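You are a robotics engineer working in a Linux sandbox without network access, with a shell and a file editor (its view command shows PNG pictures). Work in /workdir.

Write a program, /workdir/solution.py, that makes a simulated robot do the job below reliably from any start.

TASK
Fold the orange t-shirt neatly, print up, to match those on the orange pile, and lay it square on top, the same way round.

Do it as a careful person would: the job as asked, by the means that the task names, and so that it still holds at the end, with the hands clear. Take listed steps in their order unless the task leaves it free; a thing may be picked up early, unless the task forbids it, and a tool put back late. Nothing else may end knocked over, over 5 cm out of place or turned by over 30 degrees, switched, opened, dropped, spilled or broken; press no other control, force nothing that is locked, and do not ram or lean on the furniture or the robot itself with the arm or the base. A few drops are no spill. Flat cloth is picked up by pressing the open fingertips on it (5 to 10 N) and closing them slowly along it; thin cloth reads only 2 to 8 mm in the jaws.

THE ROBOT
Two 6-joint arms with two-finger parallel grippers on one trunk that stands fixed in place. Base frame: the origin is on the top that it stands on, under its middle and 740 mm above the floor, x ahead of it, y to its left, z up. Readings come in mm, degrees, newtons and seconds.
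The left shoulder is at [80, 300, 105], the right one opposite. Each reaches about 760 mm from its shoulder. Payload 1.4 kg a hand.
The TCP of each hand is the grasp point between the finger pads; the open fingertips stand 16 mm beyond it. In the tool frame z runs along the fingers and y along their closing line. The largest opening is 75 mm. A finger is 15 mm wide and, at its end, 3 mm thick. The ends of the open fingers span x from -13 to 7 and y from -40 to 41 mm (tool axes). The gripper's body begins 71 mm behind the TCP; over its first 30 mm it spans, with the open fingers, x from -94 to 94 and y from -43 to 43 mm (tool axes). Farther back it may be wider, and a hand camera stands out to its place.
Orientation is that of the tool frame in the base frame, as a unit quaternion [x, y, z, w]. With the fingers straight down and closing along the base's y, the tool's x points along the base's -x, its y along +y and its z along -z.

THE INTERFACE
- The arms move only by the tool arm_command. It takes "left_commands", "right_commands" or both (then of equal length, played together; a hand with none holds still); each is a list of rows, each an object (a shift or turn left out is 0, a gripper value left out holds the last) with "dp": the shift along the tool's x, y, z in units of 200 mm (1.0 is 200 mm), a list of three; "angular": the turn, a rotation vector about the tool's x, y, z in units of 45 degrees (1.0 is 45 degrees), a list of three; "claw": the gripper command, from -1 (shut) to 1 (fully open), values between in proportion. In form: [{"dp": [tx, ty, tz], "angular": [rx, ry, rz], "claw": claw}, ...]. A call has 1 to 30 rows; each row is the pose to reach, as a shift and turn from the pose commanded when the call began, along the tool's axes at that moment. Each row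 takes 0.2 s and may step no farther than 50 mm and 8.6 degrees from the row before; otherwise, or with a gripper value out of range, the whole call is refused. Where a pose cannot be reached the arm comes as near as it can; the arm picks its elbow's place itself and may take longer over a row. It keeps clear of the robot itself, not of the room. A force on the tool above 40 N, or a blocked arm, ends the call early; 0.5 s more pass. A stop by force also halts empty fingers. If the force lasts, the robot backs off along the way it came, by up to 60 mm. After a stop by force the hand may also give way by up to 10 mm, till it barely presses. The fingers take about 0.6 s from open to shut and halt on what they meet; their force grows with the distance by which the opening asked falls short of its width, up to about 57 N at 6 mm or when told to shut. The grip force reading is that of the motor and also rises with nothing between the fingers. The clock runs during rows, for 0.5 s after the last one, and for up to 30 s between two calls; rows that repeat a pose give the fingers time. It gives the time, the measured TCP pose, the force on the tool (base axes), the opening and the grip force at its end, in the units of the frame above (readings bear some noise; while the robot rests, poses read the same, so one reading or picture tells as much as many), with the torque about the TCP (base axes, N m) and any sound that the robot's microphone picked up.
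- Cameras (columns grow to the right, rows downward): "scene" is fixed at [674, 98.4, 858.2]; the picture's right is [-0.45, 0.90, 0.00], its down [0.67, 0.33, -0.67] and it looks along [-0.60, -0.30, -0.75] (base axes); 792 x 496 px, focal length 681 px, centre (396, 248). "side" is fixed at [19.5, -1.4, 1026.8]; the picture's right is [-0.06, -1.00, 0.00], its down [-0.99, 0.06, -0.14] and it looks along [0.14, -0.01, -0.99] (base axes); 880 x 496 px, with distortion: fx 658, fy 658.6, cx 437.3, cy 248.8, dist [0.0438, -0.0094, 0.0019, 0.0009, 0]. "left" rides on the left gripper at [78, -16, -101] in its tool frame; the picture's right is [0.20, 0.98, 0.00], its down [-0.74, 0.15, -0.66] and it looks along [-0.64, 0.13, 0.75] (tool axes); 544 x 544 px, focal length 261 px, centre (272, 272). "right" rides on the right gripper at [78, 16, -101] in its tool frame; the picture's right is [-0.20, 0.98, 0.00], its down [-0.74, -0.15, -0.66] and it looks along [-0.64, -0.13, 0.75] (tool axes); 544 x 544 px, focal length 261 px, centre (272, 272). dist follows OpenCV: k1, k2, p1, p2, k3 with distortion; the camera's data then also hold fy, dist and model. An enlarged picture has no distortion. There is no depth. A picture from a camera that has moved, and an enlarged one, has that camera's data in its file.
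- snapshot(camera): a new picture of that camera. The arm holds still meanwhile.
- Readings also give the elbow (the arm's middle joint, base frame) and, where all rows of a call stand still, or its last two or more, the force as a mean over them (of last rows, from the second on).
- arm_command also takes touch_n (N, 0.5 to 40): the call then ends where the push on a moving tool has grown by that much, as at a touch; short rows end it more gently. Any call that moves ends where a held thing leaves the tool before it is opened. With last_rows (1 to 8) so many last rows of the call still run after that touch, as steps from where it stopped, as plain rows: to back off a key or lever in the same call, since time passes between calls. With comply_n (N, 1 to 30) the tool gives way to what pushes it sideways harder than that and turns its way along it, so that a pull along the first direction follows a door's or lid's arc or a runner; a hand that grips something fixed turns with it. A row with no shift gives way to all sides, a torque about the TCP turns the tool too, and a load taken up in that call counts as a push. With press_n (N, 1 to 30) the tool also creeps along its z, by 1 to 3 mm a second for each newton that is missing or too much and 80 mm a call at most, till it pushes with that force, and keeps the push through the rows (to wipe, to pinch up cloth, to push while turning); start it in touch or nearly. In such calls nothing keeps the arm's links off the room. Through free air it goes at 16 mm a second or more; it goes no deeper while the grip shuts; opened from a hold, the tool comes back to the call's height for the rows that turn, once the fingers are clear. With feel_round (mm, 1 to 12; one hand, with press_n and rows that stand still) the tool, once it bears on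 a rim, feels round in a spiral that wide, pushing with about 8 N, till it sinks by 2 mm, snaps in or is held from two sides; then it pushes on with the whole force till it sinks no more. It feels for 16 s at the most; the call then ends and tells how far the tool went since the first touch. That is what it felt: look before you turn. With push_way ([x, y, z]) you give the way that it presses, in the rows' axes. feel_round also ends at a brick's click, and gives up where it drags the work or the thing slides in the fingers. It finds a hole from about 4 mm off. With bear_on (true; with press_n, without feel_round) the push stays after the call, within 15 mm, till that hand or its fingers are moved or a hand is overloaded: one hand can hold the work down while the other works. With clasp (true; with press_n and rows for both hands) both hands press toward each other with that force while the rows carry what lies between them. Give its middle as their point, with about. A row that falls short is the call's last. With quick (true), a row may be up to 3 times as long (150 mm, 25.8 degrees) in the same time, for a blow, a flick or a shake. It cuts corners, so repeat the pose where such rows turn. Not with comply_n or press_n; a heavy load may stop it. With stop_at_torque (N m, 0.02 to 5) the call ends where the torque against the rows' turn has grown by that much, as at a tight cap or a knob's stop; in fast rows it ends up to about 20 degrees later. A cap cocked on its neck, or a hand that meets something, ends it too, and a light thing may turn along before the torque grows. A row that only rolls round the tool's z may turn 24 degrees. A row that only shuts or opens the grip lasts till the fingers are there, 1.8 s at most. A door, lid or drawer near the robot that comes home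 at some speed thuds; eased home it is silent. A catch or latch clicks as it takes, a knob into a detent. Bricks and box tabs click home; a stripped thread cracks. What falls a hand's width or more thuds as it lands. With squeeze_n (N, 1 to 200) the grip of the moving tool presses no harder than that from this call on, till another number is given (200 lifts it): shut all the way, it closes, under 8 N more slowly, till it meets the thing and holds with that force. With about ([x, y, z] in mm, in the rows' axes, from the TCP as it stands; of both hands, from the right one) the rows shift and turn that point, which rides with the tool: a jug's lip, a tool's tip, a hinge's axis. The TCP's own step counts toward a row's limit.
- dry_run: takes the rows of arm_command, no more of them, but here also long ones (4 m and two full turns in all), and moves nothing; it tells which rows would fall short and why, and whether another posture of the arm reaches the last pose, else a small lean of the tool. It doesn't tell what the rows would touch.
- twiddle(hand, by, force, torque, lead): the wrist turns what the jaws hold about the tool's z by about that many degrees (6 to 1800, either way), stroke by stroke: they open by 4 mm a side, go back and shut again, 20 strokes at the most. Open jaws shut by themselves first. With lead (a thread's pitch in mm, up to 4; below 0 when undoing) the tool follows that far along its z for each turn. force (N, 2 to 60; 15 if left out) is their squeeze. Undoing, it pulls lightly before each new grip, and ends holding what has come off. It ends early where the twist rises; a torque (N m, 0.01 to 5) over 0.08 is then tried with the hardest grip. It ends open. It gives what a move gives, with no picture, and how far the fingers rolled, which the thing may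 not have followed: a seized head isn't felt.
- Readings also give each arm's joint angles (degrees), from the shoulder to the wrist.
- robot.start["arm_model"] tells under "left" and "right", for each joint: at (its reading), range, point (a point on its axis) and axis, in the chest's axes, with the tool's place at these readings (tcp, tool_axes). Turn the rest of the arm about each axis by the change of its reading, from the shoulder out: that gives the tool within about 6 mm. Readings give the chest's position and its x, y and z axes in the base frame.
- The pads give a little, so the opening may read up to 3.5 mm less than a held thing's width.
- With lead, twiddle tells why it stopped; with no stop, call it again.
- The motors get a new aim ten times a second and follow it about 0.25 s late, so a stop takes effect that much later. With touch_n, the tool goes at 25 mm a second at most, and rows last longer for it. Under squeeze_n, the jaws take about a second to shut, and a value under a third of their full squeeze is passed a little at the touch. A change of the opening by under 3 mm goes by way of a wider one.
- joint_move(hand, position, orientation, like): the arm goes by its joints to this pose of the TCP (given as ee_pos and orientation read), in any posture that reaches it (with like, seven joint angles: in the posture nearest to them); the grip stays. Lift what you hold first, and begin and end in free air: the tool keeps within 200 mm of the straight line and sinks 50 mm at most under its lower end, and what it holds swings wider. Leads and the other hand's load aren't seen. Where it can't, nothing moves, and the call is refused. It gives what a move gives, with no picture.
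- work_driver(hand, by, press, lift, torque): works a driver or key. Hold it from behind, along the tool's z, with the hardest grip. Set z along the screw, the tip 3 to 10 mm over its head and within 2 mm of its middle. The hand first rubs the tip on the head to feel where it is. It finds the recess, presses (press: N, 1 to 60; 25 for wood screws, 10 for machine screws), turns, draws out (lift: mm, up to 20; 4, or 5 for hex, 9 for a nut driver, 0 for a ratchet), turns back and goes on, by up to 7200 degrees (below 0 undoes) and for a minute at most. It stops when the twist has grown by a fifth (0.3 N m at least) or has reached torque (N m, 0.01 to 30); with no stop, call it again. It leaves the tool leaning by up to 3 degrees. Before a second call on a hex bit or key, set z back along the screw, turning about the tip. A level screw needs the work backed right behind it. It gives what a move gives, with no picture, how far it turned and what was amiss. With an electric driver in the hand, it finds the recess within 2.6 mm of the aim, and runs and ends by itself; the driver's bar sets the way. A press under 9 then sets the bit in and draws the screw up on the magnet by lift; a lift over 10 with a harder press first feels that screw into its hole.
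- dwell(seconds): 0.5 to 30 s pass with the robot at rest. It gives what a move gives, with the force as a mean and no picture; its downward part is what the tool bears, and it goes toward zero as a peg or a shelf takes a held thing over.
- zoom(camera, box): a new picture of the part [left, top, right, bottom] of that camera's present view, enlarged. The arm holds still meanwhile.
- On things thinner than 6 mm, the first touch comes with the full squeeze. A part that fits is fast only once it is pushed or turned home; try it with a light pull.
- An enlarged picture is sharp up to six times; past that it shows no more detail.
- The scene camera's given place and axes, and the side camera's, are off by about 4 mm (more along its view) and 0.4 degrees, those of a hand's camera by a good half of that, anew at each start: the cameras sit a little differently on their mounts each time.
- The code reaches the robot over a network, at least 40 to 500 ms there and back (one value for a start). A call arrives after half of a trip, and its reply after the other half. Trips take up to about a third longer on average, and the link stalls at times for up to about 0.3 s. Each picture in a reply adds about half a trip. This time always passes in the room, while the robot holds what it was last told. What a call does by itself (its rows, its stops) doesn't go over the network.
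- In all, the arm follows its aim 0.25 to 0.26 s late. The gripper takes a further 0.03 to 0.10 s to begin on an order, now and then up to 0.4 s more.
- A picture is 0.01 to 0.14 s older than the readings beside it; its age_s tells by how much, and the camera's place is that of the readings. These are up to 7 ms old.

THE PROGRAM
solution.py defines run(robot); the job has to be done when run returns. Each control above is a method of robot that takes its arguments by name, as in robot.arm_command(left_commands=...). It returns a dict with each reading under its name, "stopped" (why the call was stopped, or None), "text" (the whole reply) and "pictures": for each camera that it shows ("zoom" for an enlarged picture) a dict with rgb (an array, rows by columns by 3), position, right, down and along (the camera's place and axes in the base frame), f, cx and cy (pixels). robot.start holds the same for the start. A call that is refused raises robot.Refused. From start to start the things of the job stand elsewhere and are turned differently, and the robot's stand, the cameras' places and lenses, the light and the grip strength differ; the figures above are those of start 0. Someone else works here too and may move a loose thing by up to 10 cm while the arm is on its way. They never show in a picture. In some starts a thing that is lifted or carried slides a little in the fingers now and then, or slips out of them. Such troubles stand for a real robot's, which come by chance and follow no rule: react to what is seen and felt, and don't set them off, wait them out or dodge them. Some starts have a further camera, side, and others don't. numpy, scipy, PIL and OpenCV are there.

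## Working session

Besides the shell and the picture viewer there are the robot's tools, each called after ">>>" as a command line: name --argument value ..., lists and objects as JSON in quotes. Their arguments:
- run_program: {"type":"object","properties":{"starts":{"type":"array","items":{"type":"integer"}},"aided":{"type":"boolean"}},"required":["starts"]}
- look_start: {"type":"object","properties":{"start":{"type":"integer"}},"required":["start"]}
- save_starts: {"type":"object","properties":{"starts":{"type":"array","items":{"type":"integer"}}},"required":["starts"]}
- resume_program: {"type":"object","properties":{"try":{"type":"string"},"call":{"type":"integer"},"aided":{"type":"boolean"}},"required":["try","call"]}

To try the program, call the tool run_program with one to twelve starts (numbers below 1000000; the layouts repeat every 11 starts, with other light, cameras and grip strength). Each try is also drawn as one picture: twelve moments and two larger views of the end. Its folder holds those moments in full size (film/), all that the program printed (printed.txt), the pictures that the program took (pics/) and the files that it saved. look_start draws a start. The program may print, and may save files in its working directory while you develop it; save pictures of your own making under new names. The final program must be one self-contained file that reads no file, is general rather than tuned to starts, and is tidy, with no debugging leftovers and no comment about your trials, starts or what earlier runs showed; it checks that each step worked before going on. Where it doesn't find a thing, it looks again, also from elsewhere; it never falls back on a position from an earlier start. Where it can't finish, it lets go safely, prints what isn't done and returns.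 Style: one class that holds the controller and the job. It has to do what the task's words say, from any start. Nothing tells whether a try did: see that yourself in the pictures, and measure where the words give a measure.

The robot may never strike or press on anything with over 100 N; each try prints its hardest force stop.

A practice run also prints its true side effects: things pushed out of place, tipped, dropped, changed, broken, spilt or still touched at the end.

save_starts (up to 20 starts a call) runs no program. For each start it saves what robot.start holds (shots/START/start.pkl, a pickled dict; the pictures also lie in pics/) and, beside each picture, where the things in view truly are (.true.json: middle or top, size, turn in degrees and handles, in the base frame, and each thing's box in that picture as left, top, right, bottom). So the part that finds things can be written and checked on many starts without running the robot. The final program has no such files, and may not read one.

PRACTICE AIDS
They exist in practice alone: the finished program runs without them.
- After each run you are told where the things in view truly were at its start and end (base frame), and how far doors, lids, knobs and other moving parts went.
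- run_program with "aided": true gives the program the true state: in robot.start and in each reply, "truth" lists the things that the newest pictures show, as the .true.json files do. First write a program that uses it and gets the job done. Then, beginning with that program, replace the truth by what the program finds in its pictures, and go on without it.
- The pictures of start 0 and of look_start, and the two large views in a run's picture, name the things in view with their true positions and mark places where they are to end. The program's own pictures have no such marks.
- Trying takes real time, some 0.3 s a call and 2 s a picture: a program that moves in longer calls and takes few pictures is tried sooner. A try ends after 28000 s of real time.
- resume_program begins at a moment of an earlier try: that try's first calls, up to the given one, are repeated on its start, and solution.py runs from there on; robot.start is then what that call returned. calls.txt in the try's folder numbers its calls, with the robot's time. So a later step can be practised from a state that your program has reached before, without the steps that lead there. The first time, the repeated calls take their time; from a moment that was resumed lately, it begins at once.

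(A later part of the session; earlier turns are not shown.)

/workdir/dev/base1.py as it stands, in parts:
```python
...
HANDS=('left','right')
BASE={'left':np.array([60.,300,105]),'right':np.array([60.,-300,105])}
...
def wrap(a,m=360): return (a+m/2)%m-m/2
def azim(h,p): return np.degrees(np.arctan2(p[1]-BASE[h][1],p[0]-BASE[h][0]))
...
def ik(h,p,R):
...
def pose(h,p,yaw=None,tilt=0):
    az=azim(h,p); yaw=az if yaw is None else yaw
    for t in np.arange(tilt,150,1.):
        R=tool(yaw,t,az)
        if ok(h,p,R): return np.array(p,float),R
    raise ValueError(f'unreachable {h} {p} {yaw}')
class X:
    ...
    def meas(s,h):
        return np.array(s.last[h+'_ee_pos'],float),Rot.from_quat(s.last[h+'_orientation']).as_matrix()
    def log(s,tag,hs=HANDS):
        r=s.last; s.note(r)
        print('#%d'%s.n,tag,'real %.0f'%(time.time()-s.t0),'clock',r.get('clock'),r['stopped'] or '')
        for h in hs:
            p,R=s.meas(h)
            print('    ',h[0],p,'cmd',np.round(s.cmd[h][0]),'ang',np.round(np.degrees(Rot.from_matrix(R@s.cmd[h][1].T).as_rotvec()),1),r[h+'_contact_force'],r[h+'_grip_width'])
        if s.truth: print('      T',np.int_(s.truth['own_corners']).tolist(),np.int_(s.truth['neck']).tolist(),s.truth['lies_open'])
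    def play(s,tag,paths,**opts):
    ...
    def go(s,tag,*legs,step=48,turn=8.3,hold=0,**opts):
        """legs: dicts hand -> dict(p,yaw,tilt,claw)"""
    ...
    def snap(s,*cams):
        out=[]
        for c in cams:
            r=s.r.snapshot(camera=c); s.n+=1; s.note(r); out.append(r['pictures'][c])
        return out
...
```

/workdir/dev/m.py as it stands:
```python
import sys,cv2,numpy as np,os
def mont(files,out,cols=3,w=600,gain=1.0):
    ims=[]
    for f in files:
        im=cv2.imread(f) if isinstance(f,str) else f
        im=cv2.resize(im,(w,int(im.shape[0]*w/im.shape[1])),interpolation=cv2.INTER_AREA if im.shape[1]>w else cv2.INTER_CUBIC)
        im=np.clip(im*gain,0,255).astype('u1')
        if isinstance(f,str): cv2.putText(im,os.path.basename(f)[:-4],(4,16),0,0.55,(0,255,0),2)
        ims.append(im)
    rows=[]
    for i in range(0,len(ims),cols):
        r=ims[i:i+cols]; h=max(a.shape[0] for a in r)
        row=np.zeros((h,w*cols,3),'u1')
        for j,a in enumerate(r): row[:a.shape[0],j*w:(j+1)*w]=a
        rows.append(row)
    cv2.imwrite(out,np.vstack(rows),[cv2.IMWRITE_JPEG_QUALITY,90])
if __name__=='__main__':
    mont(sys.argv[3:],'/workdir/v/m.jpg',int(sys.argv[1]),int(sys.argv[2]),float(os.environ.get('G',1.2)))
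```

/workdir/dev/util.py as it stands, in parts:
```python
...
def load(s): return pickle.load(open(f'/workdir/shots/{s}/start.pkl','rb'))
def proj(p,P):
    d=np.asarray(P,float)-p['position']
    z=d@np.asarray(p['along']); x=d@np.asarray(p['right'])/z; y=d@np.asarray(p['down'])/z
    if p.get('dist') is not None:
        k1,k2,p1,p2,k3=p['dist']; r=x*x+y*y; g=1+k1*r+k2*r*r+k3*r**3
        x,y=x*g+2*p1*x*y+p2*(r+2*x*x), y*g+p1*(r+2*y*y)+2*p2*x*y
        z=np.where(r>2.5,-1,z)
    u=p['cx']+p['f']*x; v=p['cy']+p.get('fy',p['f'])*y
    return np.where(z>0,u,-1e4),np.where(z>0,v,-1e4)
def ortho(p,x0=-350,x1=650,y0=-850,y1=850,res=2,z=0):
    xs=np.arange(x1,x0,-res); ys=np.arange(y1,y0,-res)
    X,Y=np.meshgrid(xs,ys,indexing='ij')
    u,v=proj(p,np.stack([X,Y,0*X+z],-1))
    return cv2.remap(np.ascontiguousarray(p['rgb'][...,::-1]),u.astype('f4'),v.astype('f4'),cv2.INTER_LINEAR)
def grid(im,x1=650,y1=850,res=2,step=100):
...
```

>>> run_program --starts '[9,5,6,3]' --aided true

```text
start 9: the program ran to its end; ended at 20 s after 10 calls; force stops 0; side effects: club tee is still touched; picture: runs/005_start9/film.png
truly, at the start (base frame, mm): orange t-shirt middle [231.0, -126.0, 30.0], its own corners (two of the hem, then the upper outer ends) [[152.0, -138.0, 2.0], [232.0, -157.0, 4.0], [254.0, -209.0, 1.0], [145.0, -66.0, 1.0]], the middle of its top edge [332.0, -109.0, 9.0], 18% lying open; folded orange t-shirt middle [121.0, -565.0, 10.0], turned -113.0 degrees; folded orange t-shirt middle [111.0, -567.0, 31.0], turned -110.0 degrees
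truly, at the end (base frame, mm): orange t-shirt middle [301.0, -98.0, 18.0], its own corners (two of the hem, then the upper outer ends) [[334.0, 130.0, 6.0], [331.0, 121.0, 5.0], [205.0, -94.0, 1.0], [293.0, -91.0, 24.0]], the middle of its top edge [311.0, -332.0, 55.0], 34% lying open; folded orange t-shirt middle [121.0, -565.0, 10.0], turned -113.0 degrees; folded orange t-shirt middle [111.0, -567.0, 31.0], turned -110.0 degrees
every row is in reach
left hand would fall short: row 1 (row 1: joint 4 at its end (1 is at the shoulder); short by 542.0 mm and 0.0 degrees; no clear posture reaches the last pose from here)
#1 hover real 4 clock 2.6 
     r [ 323.  -113.2   18.8] cmd [ 332. -109.    6.] ang [-0.5  2.1  0.1] [0.0, 0.5, 6.8] 44.8
      T [[152, -138, 2], [232, -157, 4], [254, -209, 1], [145, -66, 1]] [335, -112, 6] 0.18
#2 shut real 32 clock 9.3 
     r [ 328.  -117.    18.4] cmd [ 332. -109.    6.] ang [-1.9  0.5  0.2] [1.2, 0.9, 7.4] 2.7
      T [[152, -138, 2], [232, -157, 4], [255, -209, 1], [145, -66, 1]] [335, -108, 10] 0.17
#3 lift real 52 clock 13.5 
     l [298.6 328.2 229.6] cmd [300. 330. 230.] ang [-1.8  0.7  0.6] [1.6, 0.8, 4.2] 74.9
     r [305.   45.  636.4] cmd [300.  50. 650.] ang [-3.6  1.9 -1.4] [0.9, -1.1, 1.5] 2.7
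      T [[299, 77, 145], [310, 59, 157], [234, 24, 404], [273, 82, 386]] [298, 47, 659] 0.1
#6 lay real 78 clock 20.0 
     l [379.4 299.9 151. ] cmd [380. 300. 150.] ang [ 0.5 -0.6 -0.9] [-7.4, -0.8, -3.4] 74.9
     r [ 295.5 -327.7   67.2] cmd [ 300. -330.   60.] ang [-0.3  1.1 -1. ] [0.7, -0.1, 1.6] 2.7
      T [[334, 130, 6], [331, 121, 5], [206, -90, 1], [294, -91, 24]] [303, -331, 56] 0.34

start 5: the program ran to its end; ended at 16 s after 10 calls; force stops 0; side effects: club tee is still touched; picture: runs/005_start5/film.png
truly, at the start (base frame, mm): orange t-shirt middle [221.0, -67.0, 30.0], its own corners (two of the hem, then the upper outer ends) [[142.0, -79.0, 2.0], [222.0, -98.0, 4.0], [244.0, -150.0, 1.0], [135.0, -7.0, 1.0]], the middle of its top edge [322.0, -50.0, 9.0], 18% lying open; folded orange t-shirt middle [193.0, -545.0, 10.0], turned -62.0 degrees; folded orange t-shirt middle [187.0, -554.0, 31.0], turned -59.0 degrees
truly, at the end (base frame, mm): orange t-shirt middle [305.0, -170.0, 24.0], its own corners (two of the hem, then the upper outer ends) [[289.0, -281.0, 1.0], [305.0, -284.0, 11.0], [306.0, -338.0, 35.0], [258.0, -55.0, 1.0]], the middle of its top edge [300.0, -109.0, 2.0], 25% lying open; folded orange t-shirt middle [193.0, -545.0, 10.0], turned -62.0 degrees; folded orange t-shirt middle [187.0, -554.0, 31.0], turned -59.0 degrees
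every row is in reach
left hand would fall short: row 1 (row 1: joint 4 at its end (1 is at the shoulder); short by 545.0 mm and 0.0 degrees; no clear posture reaches the last pose from here)
#1 hover real 5 clock 2.8 
     r [ 233.7 -156.3   24.3] cmd [ 244. -150.    6.] ang [-1.1  2.7  0.3] [0.7, -0.1, 14.5] 44.8
      T [[142, -79, 2], [222, -97, 3], [244, -150, 1], [135, -7, 1]] [323, -50, 10] 0.18
#2 shut real 22 clock 5.4 
     r [ 232.8 -151.2   23. ] cmd [ 244. -150.    6.] ang [0.3 2.9 0.1] [-0.5, -1.3, 12.3] 3.5
      T [[143, -83, 2], [226, -101, 3], [251, -151, 1], [135, -7, 1]] [325, -49, 10] 0.18
#3 lift real 44 clock 9.7 
     l [298.1 330.  231.9] cmd [300. 330. 230.] ang [-1.5  0.4  0.5] [1.3, 0.3, 3.8] 74.9
     r [301.9  45.1 641.8] cmd [300.  50. 650.] ang [-2.5  1.5 -1.4] [0.5, -1.4, 0.6] 3.1
      T [[251, 17, 564], [314, 41, 615], [308, 46, 655], [246, 35, 238]] [332, 28, 405] 0.1
#6 lay real 72 clock 16.1 
     l [378.5 300.  150. ] cmd [380. 300. 150.] ang [ 0.5 -0.4 -0.8] [-5.0, -1.1, -4.2] 74.9
     r [ 292.  -328.6   68.6] cmd [ 300. -330.   60.] ang [-0.3  1.4 -0.3] [-0.7, -1.0, 2.0] 3.1
      T [[288, -279, 1], [303, -283, 13], [297, -336, 36], [258, -52, 1]] [300, -107, 2] 0.25

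start 6: the program ran to its end; ended at 18 s after 10 calls; force stops 0; side effects: club tee is still touched; picture: runs/005_start6/film.png
truly, at the start (base frame, mm): orange t-shirt middle [213.0, -55.0, 30.0], its own corners (two of the hem, then the upper outer ends) [[132.0, -50.0, 2.0], [207.0, -85.0, 4.0], [218.0, -141.0, 1.0], [141.0, 22.0, 1.0]], the middle of its top edge [315.0, -59.0, 9.0], 18% lying open; folded orange t-shirt middle [217.0, -523.0, 10.0], turned -77.0 degrees; folded orange t-shirt middle [207.0, -536.0, 31.0], turned -74.0 degrees
truly, at the end (base frame, mm): orange t-shirt middle [308.0, -222.0, 24.0], its own corners (two of the hem, then the upper outer ends) [[226.0, -165.0, 7.0], [275.0, -173.0, 1.0], [347.0, -34.0, 8.0], [297.0, -285.0, 64.0]], the middle of its top edge [366.0, -112.0, 33.0], 24% lying open; folded orange t-shirt middle [217.0, -523.0, 10.0], turned -77.0 degrees; folded orange t-shirt middle [207.0, -536.0, 31.0], turned -74.0 degrees
every row is in reach
left hand would fall short: row 1 (row 1: joint 4 at its end (1 is at the shoulder); short by 542.0 mm and 0.0 degrees; no clear posture reaches the last pose from here)
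#1 hover real 5 clock 3.7 
     r [136.1  14.1  28.1] cmd [141.  22.   6.] ang [-1.8  1.  -0.4] [-1.8, 2.9, 11.1] 44.9
      T [[131, -51, 2], [207, -85, 4], [218, -141, 1], [141, 22, 1]] [314, -59, 9] 0.17
#2 shut real 21 clock 6.1 
     r [143.1  12.7  27.6] cmd [141.  22.   6.] ang [-2.  -0.7 -0.1] [0.8, 3.4, 12.7] 4.3
      T [[129, -51, 2], [206, -85, 3], [218, -141, 1], [141, 22, 1]] [314, -57, 10] 0.17
#3 lift real 47 clock 10.6 
     l [298.5 327.6 229.8] cmd [300. 330. 230.] ang [-1.7  0.6  0.6] [1.7, 0.3, 2.9] 75.0
     r [299.2  49.  636.7] cmd [300.  50. 650.] ang [-3.6  1.5 -0.6] [-2.5, -2.1, -2.7] 4.0
      T [[322, 118, 411], [317, 100, 388], [370, 61, 294], [322, 120, 623]] [407, 76, 420] 0.09
#6 lay real 88 clock 17.3 
     l [377.8 300.6 151.1] cmd [380. 300. 150.] ang [ 0.7 -0.3 -0.9] [-7.1, -0.2, -4.3] 75.0
     r [ 300.5 -328.7   66.2] cmd [ 300. -330.   60.] ang [ 0.6 -0.2 -0.2] [0.7, 0.6, 2.2] 3.7
      T [[227, -164, 7], [275, -173, 1], [347, -34, 8], [296, -285, 65]] [367, -112, 34] 0.24

start 3: the program ran to its end; ended at 18 s after 10 calls; force stops 0; side effects: none; picture: runs/005_start3/film.png
truly, at the start (base frame, mm): orange t-shirt middle [195.0, -38.0, 30.0], its own corners (two of the hem, then the upper outer ends) [[123.0, -3.0, 2.0], [179.0, -64.0, 4.0], [167.0, -120.0, 1.0], [158.0, 60.0, 1.0]], the middle of its top edge [288.0, -81.0, 9.0], 17% lying open; folded orange t-shirt middle [202.0, -584.0, 10.0], turned -105.0 degrees; folded orange t-shirt middle [192.0, -582.0, 31.0], turned -103.0 degrees
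truly, at the end (base frame, mm): orange t-shirt middle [198.0, -37.0, 29.0], its own corners (two of the hem, then the upper outer ends) [[123.0, -3.0, 2.0], [179.0, -64.0, 4.0], [168.0, -120.0, 1.0], [158.0, 60.0, 1.0]], the middle of its top edge [304.0, -77.0, 8.0], 18% lying open; folded orange t-shirt middle [192.0, -582.0, 31.0], turned -103.0 degrees; folded orange t-shirt middle [202.0, -584.0, 10.0], turned -105.0 degrees; flash card pack middle [81.0, 685.0, 9.0], turned -83.0 degrees
every row is in reach
left hand would fall short: row 1 (row 1: joint 4 at its end (1 is at the shoulder); short by 540.0 mm and 0.0 degrees; no clear posture reaches the last pose from here)
#1 hover real 4 clock 3.8 
     l [283.8 -80.3  20.9] cmd [288. -81.   6.] ang [-0.5  0.4  0.4] [-0.3, 1.2, 2.4] 45.1
      T [[123, -3, 2], [179, -64, 4], [168, -120, 1], [158, 60, 1]] [287, -84, 3] 0.17
#2 shut real 16 clock 6.2 
     l [284.1 -81.4  20.7] cmd [288. -81.   6.] ang [-0.8  0.3  0.4] [2.4, -3.4, 4.4] 0.0
      T [[123, -3, 2], [179, -64, 4], [168, -120, 1], [158, 60, 1]] [305, -73, 2] 0.18
#3 lift real 28 clock 10.3 
     l [305.5 -59.2 630.5] cmd [300. -50. 650.] ang [3.4 1.9 0.5] [0.4, -3.9, 6.9] 0.0
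     r [ 297.7 -327.1  230.4] cmd [ 300. -330.  230.] ang [ 1.7  1.2 -0.7] [1.4, -1.7, 3.5] 74.9
      T [[123, -3, 2], [179, -64, 4], [168, -120, 1], [158, 60, 1]] [304, -77, 8] 0.18
#6 lay real 34 clock 17.4 
     l [293.  326.2  68.2] cmd [300. 330.  60.] ang [-0.5  1.1  0.9] [0.1, 0.5, 0.9] 0.0
     r [ 379.  -299.2  150.3] cmd [ 380. -300.  150.] ang [-0.6 -0.4  1. ] [-7.2, 1.1, -3.7] 74.9
      T [[123, -3, 2], [179, -64, 4], [168, -120, 1], [158, 60, 1]] [304, -77, 8] 0.18
```

```bash
ls -la --time-style=full-iso /workdir/runs/
```

```text
total 32
drwxr-xr-x 8 agent agent 4096 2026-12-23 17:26:41.056020343 +0000 .
drwxr-xr-x 8 agent agent 4096 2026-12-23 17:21:00.542046436 +0000 ..
drwxr-xr-x 3 agent agent 4096 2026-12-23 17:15:12.211987412 +0000 002_start9
drwxr-xr-x 4 agent agent 4096 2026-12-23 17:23:45.380011945 +0000 004_start9
drwxr-xr-x 4 agent agent 4096 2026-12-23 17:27:23.072022352 +0000 005_start3
drwxr-xr-x 4 agent agent 4096 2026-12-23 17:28:14.944024832 +0000 005_start5
drwxr-xr-x 4 agent agent 4096 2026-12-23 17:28:28.620025485 +0000 005_start6
drwxr-xr-x 4 agent agent 4096 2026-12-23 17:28:17.536024956 +0000 005_start9
```

```bash
cd /workdir/runs; ls 005_start9/pics; python3 /workdir/dev/m.py 3 600 005_start{9,5,6}/pics/00[1-9]_left.png  $(for s in 9 5 6; do ls 005_start$s/pics/*side.png | tail -1; done) $(for s in 9 5 6; do ls 005_start$s/pics/*scene.png | tail -1; done)
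```

```text
000_left.json
000_left.png
000_right.json
000_right.png
000_scene.json
000_scene.png
000_side.json
000_side.png
007_left.json
007_left.png
008_side.json
008_side.png
011_side.json
011_side.png
012_scene.json
012_scene.png
```

View /workdir/v/m.jpg

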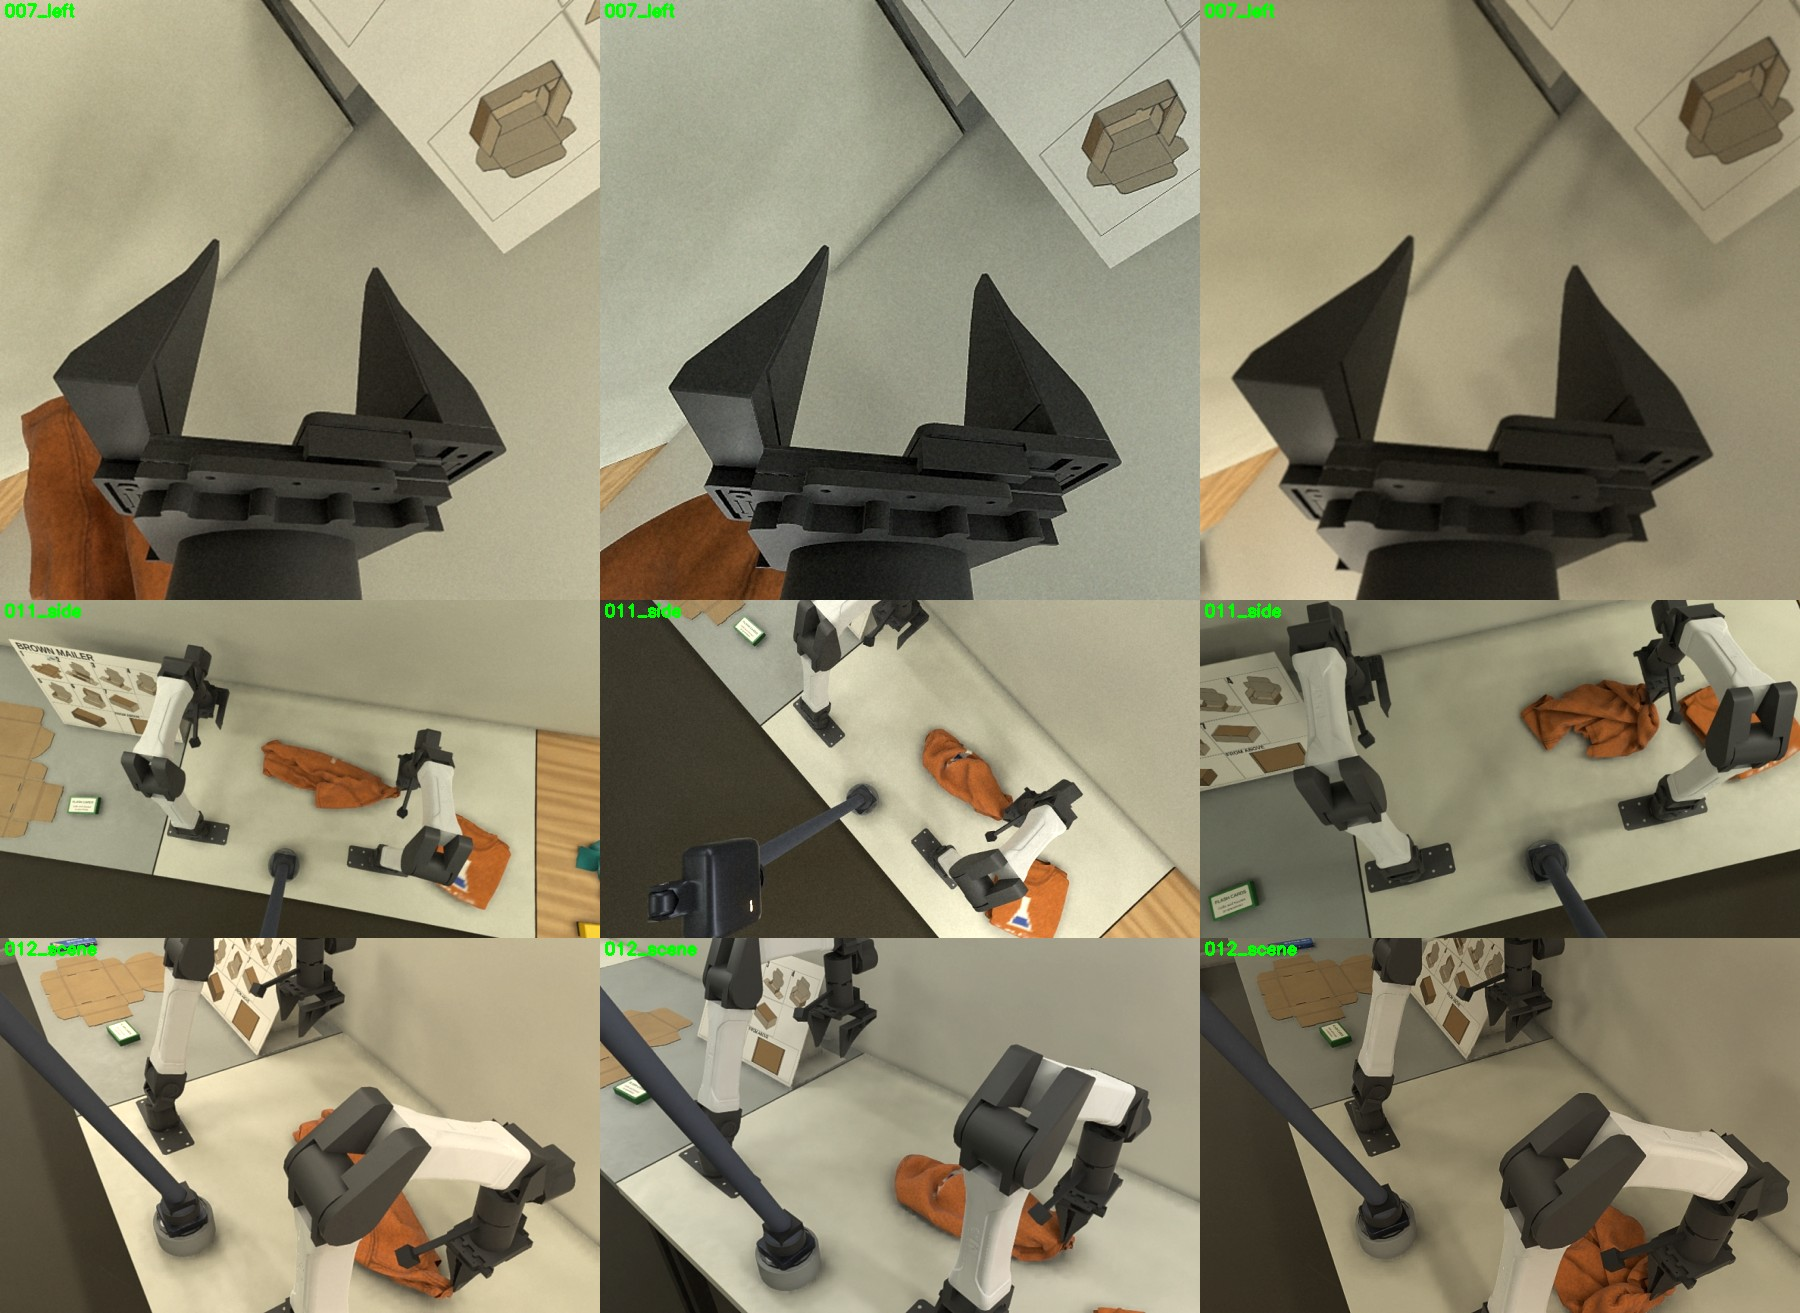

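```bash
cd /workdir; python3 - <<'E'
import sys;sys.path.insert(0,'/workdir/dev')
from util import *
cov={c:0 for c in('side','scene','both')}
for s in range(40):
    d=load(s); T=json.load(open(f'shots/{s}/pics/000_side.true.json'))['things'][0]
    m={}
    for c in('side','scene'):
        p=d['pictures'][c]; o=ortho(p,res=2); m[c]=o.sum(2)>0; cov[c]=cov[c]+m[c]
        if c=='side' and s%3==0:
            def at(x,y,r=10):
                i,j=int((650-x)/2),int((850-y)/2); a=o[i-r:i+r,j-r:j+r].reshape(-1,3).astype(float)+.5
                l=np.log(a); return np.median(a,0)[::-1].round(), np.percentile(l[:,2]-l[:,1],[5,50,95]).round(2), np.percentile(l[:,1]-l[:,0],[5,50,95]).round(2)
            print(s,*at(*T['centre'][:2],25),'|',*at(380,0))
    cov['both']=cov['both']+(m['side']|m['scene'])
ims=[grid(cv2.applyColorMap((cov[c]*255/40).astype('u1'),cv2.COLORMAP_JET)) for c in ('side','both')]
cv2.imwrite('v/a.png',np.hstack(ims))
for c in ('side','both'):
    print(c); 
    for x in range(550,0,-50): print(x,[int(cov[c][int((650-x)/2),int((850-y)/2)]) for y in range(400,-401,-100)])
E
```

```text
0 [110.  60.  28.] [0.57 0.63 0.71] [0.63 0.77 1.  ] | [136. 128. 108.] [0.05 0.05 0.07] [0.16 0.17 0.18]
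3 [106.  58.  26.] [0.56 0.6  0.7 ] [0.63 0.76 1.07] | [122. 118. 100.] [0.02 0.03 0.04] [0.16 0.16 0.17]
6 [102.  58.  26.] [0.54 0.59 0.67] [0.67 0.83 1.07] | [112. 110.  88.] [0.01 0.02 0.03] [0.21 0.22 0.24]
9 [118.  66.  30.] [0.55 0.6  0.66] [0.69 0.81 0.99] | [140. 138. 110.] [0.01 0.02 0.03] [0.21 0.22 0.24]
12 [104.  56.  26.] [0.56 0.62 0.74] [0.6  0.76 1.06] | [114. 108.  90.] [0.03 0.05 0.06] [0.16 0.18 0.19]
15 [126.  68.  32.] [0.56 0.61 0.71] [0.64 0.79 1.07] | [162. 152. 124.] [0.05 0.06 0.07] [0.19 0.21 0.22]
18 [98. 54. 24.] [0.55 0.59 0.69] [0.7  0.84 1.07] | [112. 110.  88.] [0.01 0.02 0.04] [0.2  0.22 0.23]
21 [112.  60.  28.] [0.57 0.62 0.71] [0.67 0.81 1.07] | [136. 130. 104.] [0.04 0.05 0.07] [0.19 0.21 0.23]
24 [104.  62.  32.] [0.48 0.53 0.64] [0.57 0.69 0.94] | [122. 126. 110.] [-0.04 -0.03 -0.02] [0.12 0.13 0.14]
27 [106.  52.  22.] [0.65 0.7  0.79] [0.77 0.93 1.2 ] | [114. 100.  76.] [0.11 0.13 0.14] [0.27 0.29 0.3 ]
30 [114.  64.  30.] [0.53 0.58 0.67] [0.64 0.77 1.  ] | [126. 124. 102.] [0.01 0.01 0.02] [0.19 0.2  0.21]
33 [104.  58.  26.] [0.54 0.59 0.72] [0.66 0.8  1.14] | [134. 130. 106.] [0.   0.02 0.05] [0.   0.2  0.22]
36 [92. 52. 22.] [0.54 0.59 0.7 ] [0.7  0.84 1.26] | [106. 106.  86.] [0.   0.01 0.02] [0.19 0.2  0.21]
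39 [94. 50. 22.] [0.57 0.63 0.75] [0.64 0.79 1.14] | [116. 110.  94.] [0.03 0.05 0.06] [0.15 0.17 0.18]
side
550 [33, 40, 40, 39, 39, 37, 37, 37, 33]
500 [37, 40, 40, 39, 39, 39, 37, 37, 35]
450 [39, 40, 40, 40, 39, 39, 37, 37, 35]
400 [40, 40, 40, 40, 40, 39, 37, 37, 35]
350 [40, 40, 40, 40, 40, 39, 39, 37, 34]
300 [40, 40, 40, 40, 40, 40, 39, 37, 34]
250 [40, 40, 40, 40, 40, 40, 39, 37, 32]
200 [39, 40, 40, 40, 40, 40, 40, 38, 32]
150 [39, 40, 40, 40, 40, 40, 40, 38, 32]
100 [39, 40, 40, 40, 40, 40, 40, 38, 31]
50 [39, 39, 40, 40, 40, 40, 39, 37, 32]
both
550 [37, 40, 40, 40, 40, 40, 40, 40, 39]
500 [39, 40, 40, 40, 40, 40, 40, 40, 38]
450 [40, 40, 40, 40, 40, 40, 40, 40, 39]
400 [40, 40, 40, 40, 40, 40, 40, 40, 39]
350 [40, 40, 40, 40, 40, 40, 40, 40, 39]
300 [40, 40, 40, 40, 40, 40, 40, 40, 39]
250 [40, 40, 40, 40, 40, 40, 40, 40, 39]
200 [39, 40, 40, 40, 40, 40, 40, 39, 39]
150 [39, 40, 40, 40, 40, 40, 40, 39, 38]
100 [39, 40, 40, 40, 40, 40, 40, 40, 37]
50 [39, 39, 40, 40, 40, 40, 40, 40, 38]
```

```bash
cd /workdir; cat > dev/vis1.py <<'E'
from scipy import ndimage as ndi
RES=2.; X1,Y1=660.,860.
GX,GY=np.meshgrid(np.arange(X1,-200,-RES),np.arange(Y1,-860,-RES),indexing='ij')
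def project(p,P):
    d=np.asarray(P,float)-p['position']
    z=d@np.asarray(p['along']); zz=np.maximum(z,1); x=d@np.asarray(p['right'])/zz; y=d@np.asarray(p['down'])/zz
    if p.get('dist') is not None:
        k1,k2,p1,p2,k3=p['dist']; r=np.minimum(x*x+y*y,3); g=1+k1*r+k2*r*r+k3*r**3
        x,y=x*g+2*p1*x*y+p2*(r+2*x*x), y*g+p1*(r+2*y*y)+2*p2*x*y
    return p['cx']+p['f']*x,p['cy']+p.get('fy',p['f'])*y,z
def orange(rgb):
    l=np.log(cv2.GaussianBlur(rgb.astype('f4'),(0,0),0.7)+4)
    return (l[...,0]-l[...,1]>0.33)&(l[...,1]-l[...,2]>0.3)
def spheres(h,p,R):
    q=np.radians(ik(h,p,R)); out=np.array([np.cos(q[0]),np.sin(q[0]),0]); up=np.array([0,0,1.])
    s=BASE[h]+20*out; e=s+264*(np.sin(q[1])*out+np.cos(q[1])*up); a=q[1]+q[2]-np.radians(13.75)
    w4=e+252*(np.sin(a)*out+np.cos(a)*up); T=lambda *v:p+R@np.array(v,float)
    segs=[(BASE[h]*[1,1,0.3],s,50),(s,e,50),(e,w4,62),(w4,T(-44,0,-166),62),(T(-44,0,-166),T(-44,0,-90),48),(T(-40,-50,-80),T(-40,50,-80),45),(T(-30,-45,-60),T(-3,-20,0),28),(T(-30,45,-60),T(-3,20,0),28),(T(-20,0,-150),T(90,0,-110),32)]
    return np.vstack([np.c_[np.linspace(a,b,8),np.full(8,r)] for a,b,r in segs])
def view(pic,balls,z=6):
    rgb=pic['rgb']; hid=np.zeros(rgb.shape[:2],'u1')
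    u,v,d=project(pic,balls[:,:3])
    for a,b,c,r in zip(u,v,d,balls[:,3]):
        if c>60 and abs(a)<5000 and abs(b)<5000: cv2.circle(hid,(int(a),int(b)),int(r*pic['f']/c*1.1),1,-1)
    o=orange(rgb); u,v,d=project(pic,np.stack([GX,GY,0*GX+z],-1)); u=u.astype('f4')-.5;v=v.astype('f4')-.5
    w=lambda im:cv2.remap(im,u,v,cv2.INTER_LINEAR)
    return w(o.astype('f4'))>.5,(w(((hid==0)|o).astype('f4'))>.9)&(d>0),w(np.ascontiguousarray(rgb))
def look(x,name=None):
    balls=np.vstack([spheres(h,*x.meas(h)) for h in HANDS]+[np.c_[np.linspace([0,0,20],[0,0,950],60),np.full(60,24)]])
    a,b=[view(p,balls) for p in x.snap('side','scene')]
    m=np.where(a[1],a[0],b[0]&b[1]); known=a[1]|b[1]
    rgb=np.where(a[1][...,None],a[2],b[2]*known[...,None])
    m&=(np.abs(GY)<365)
    m=ndi.binary_fill_holes(ndi.binary_closing(m,iterations=2))
    l,n=ndi.label(m); m=l==1+np.argmax(np.bincount(l.ravel())[1:])
    return m,known,rgb
def px(p): return int((Y1-p[1])/RES),int((X1-p[0])/RES)
def save(x,name,m,rgb,pts=()):
    im=np.ascontiguousarray(rgb[...,::-1]).astype('u1')
    cv2.drawContours(im,cv2.findContours(m.astype('u1'),cv2.RETR_EXTERNAL,cv2.CHAIN_APPROX_NONE)[0],-1,(0,255,0),1)
    for p in pts: cv2.circle(im,px(p),4,(255,255,0),1)
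    if x.truth:
        for p,t in zip(x.truth['own_corners']+[x.truth['neck']],'HHSSN'):
            cv2.circle(im,px(p),2,(255,0,255),-1); cv2.putText(im,t,px(p),0,0.4,(255,255,255),1)
    cv2.imwrite('v%03d_%s.png'%(x.n,name),im[15:345,210:650])
def tip_grasp(m,tip,depth):
    P=np.c_[GX[m],GY[m]]; d=np.linalg.norm(P-tip,axis=1)
    v=P[d<45].mean(0)-tip; v/=np.linalg.norm(v); return tip+depth*v,v
E
cat dev/base1.py dev/vis1.py > solution.py; cat >> solution.py <<'E'
SG={'left':1,'right':-1}; OTHER={'left':'right','right':'left'}
def park(h): return dict(p=[330,SG[h]*345,360],yaw=None,tilt=0,claw=45)
def pinch(x,h,xy,closing,mode,width=45,hover=75):
    az=azim(h,xy); yaw=az+wrap(closing+90-az,180)
    x.go('hover',{h:dict(p=[*xy,hover+50],yaw=yaw,tilt=0,claw=width)},{h:dict(p=[*xy,hover])})
    x.snap(h)
    err=x.meas(h)[0]-x.cmd[h][0]; xy=xy-0.7*err[:2]
    r=np.linalg.norm(xy-BASE[h][:2]); comp=(r*r+230**2)/80e3
    if mode==0:
        x.go('down',{h:dict(p=[*xy,25])},{h:dict(p=[*xy,20-8*comp]),'step':15})
        x.snap(h)
        x.go('shut',{h:dict(claw=0),'rows':4,'slow':1})
    else:
        x.go('down',{h:dict(p=[*xy,14])})
        r=x.go('press',{h:dict(),'rows':4},press_n=7); print(r['text'].split('clock')[0])
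        x.snap(h)
        r=x.go('shut',{h:dict(claw=0),'rows':4,'slow':1},press_n=7); print(r['text'].split('clock')[0])
    x.snap(h)
    w=x.last[h+'_grip_width']; print('PINCH',h,mode,'r %.0f'%np.linalg.norm(xy-BASE[h][:2]),'yaw-az %.0f'%(yaw-az),'w',w)
    x.go('up',{h:dict(p=[*xy,90])})
    if mode: x.cmd[h]=(x.meas(h)[0].copy(),x.cmd[h][1])
    return x.last[h+'_grip_width']>0.8
def run(robot):
    x=X(robot); S=int(os.getcwd().split('start')[-1]); mode=S%2; rng=np.random.default_rng(S)
    x.go('park',{h:park(h) for h in HANDS})
    for k in range(3):
        m,known,rgb=look(x); P=np.c_[GX[m],GY[m]]
        a=rng.uniform(-np.pi/2,np.pi/2); tip=P[np.argmax(P@[np.cos(a),np.sin(a)])]
        g,v=tip_grasp(m,tip,18); save(x,'heap',m,rgb,[g]); h='left' if g[1]>0 else 'right'
        if pinch(x,h,g,np.degrees(np.arctan2(v[1],v[0]))+90,mode,hover=100): break
        x.go('park',{h:park(h)})
    for it in range(3):
        o=OTHER[h]; s=SG[h]
        x.go('lay',{h:dict(p=[290,s*50,350],yaw=None),o:park(o)},{h:dict(p=[290,-s*60,700],yaw=None)},{h:dict(p=[270,-s*190,600],yaw=None)},{h:dict(p=[310,s*320,60],yaw=None)})
        for k in range(3):
            m,known,rgb=look(x); P=np.c_[GX[m],GY[m]]; d=np.linalg.norm(P-x.meas(h)[0][:2],axis=1); tip=P[np.argmax(d)]
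            g,v=tip_grasp(m,tip,18); save(x,'tail',m,rgb,[g]); print('LEN',d.max())
            if pinch(x,o,g,np.degrees(np.arctan2(v[1],v[0]))+90,mode): break
            x.go('park',{o:park(o)})
        if it<2:
            x.go('open',{h:dict(claw=45)}); h=o
    for w in (480,540,580,620,660,700):
        x.go('stretch',{h:dict(p=[380,SG[h]*w/2,450],yaw=-SG[h]*20) for h in HANDS})
        got=x.meas('left')[0][1]-x.meas('right')[0][1]; print('W',w,got)
        if w-got>20: break
    x.go('lay2',{h:dict(p=[490,SG[h]*got/2,450]) for h in HANDS},{h:dict(p=[490,SG[h]*got/2,400]) for h in HANDS},{h:dict(p=[220,SG[h]*got/2,50]) for h in HANDS})
    x.go('open',{h:dict(claw=45) for h in HANDS})
    x.go('park',{h:park(h) for h in HANDS})
    m,known,rgb=look(x); save(x,'end',m,rgb)
E
python3 - <<'E'
import sys;sys.path.insert(0,'/workdir')
from solution import *
for h in HANDS:
    s=SG[h]
    for p,y in [([330,s*345,360],None),([290,-s*60,700],None),([270,-s*190,600],None),([490,s*330,450],-s*20),([220,s*330,50],-s*20)]:
        P,R=pose(h,p,y); print(p,ik(h,P,R).round())
E
```

```text
[330, 345, 360] [ 9. -8. 61. 84. -0.  0.]
[290, -60, 700] [-57.  14.  31.   4.  -0.  -0.]
[270, -190, 600] [-67.  24.  34.   6.  -0.  -0.]
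[490, 330, 450] [ 0. 15. 31. 65.  3. 23.]
[220, 330, 50] [  4. -13. 133.  60.   0.  24.]
[330, -345, 360] [-9. -8. 61. 84.  0. -0.]
[290, 60, 700] [57. 14. 31.  4.  0.  0.]
[270, 190, 600] [67. 24. 34.  6.  0.  0.]
[490, -330, 450] [ -0.  15.  31.  65.  -3. -23.]
[220, -330, 50] [ -4. -13. 133.  60.   0. -24.]
```

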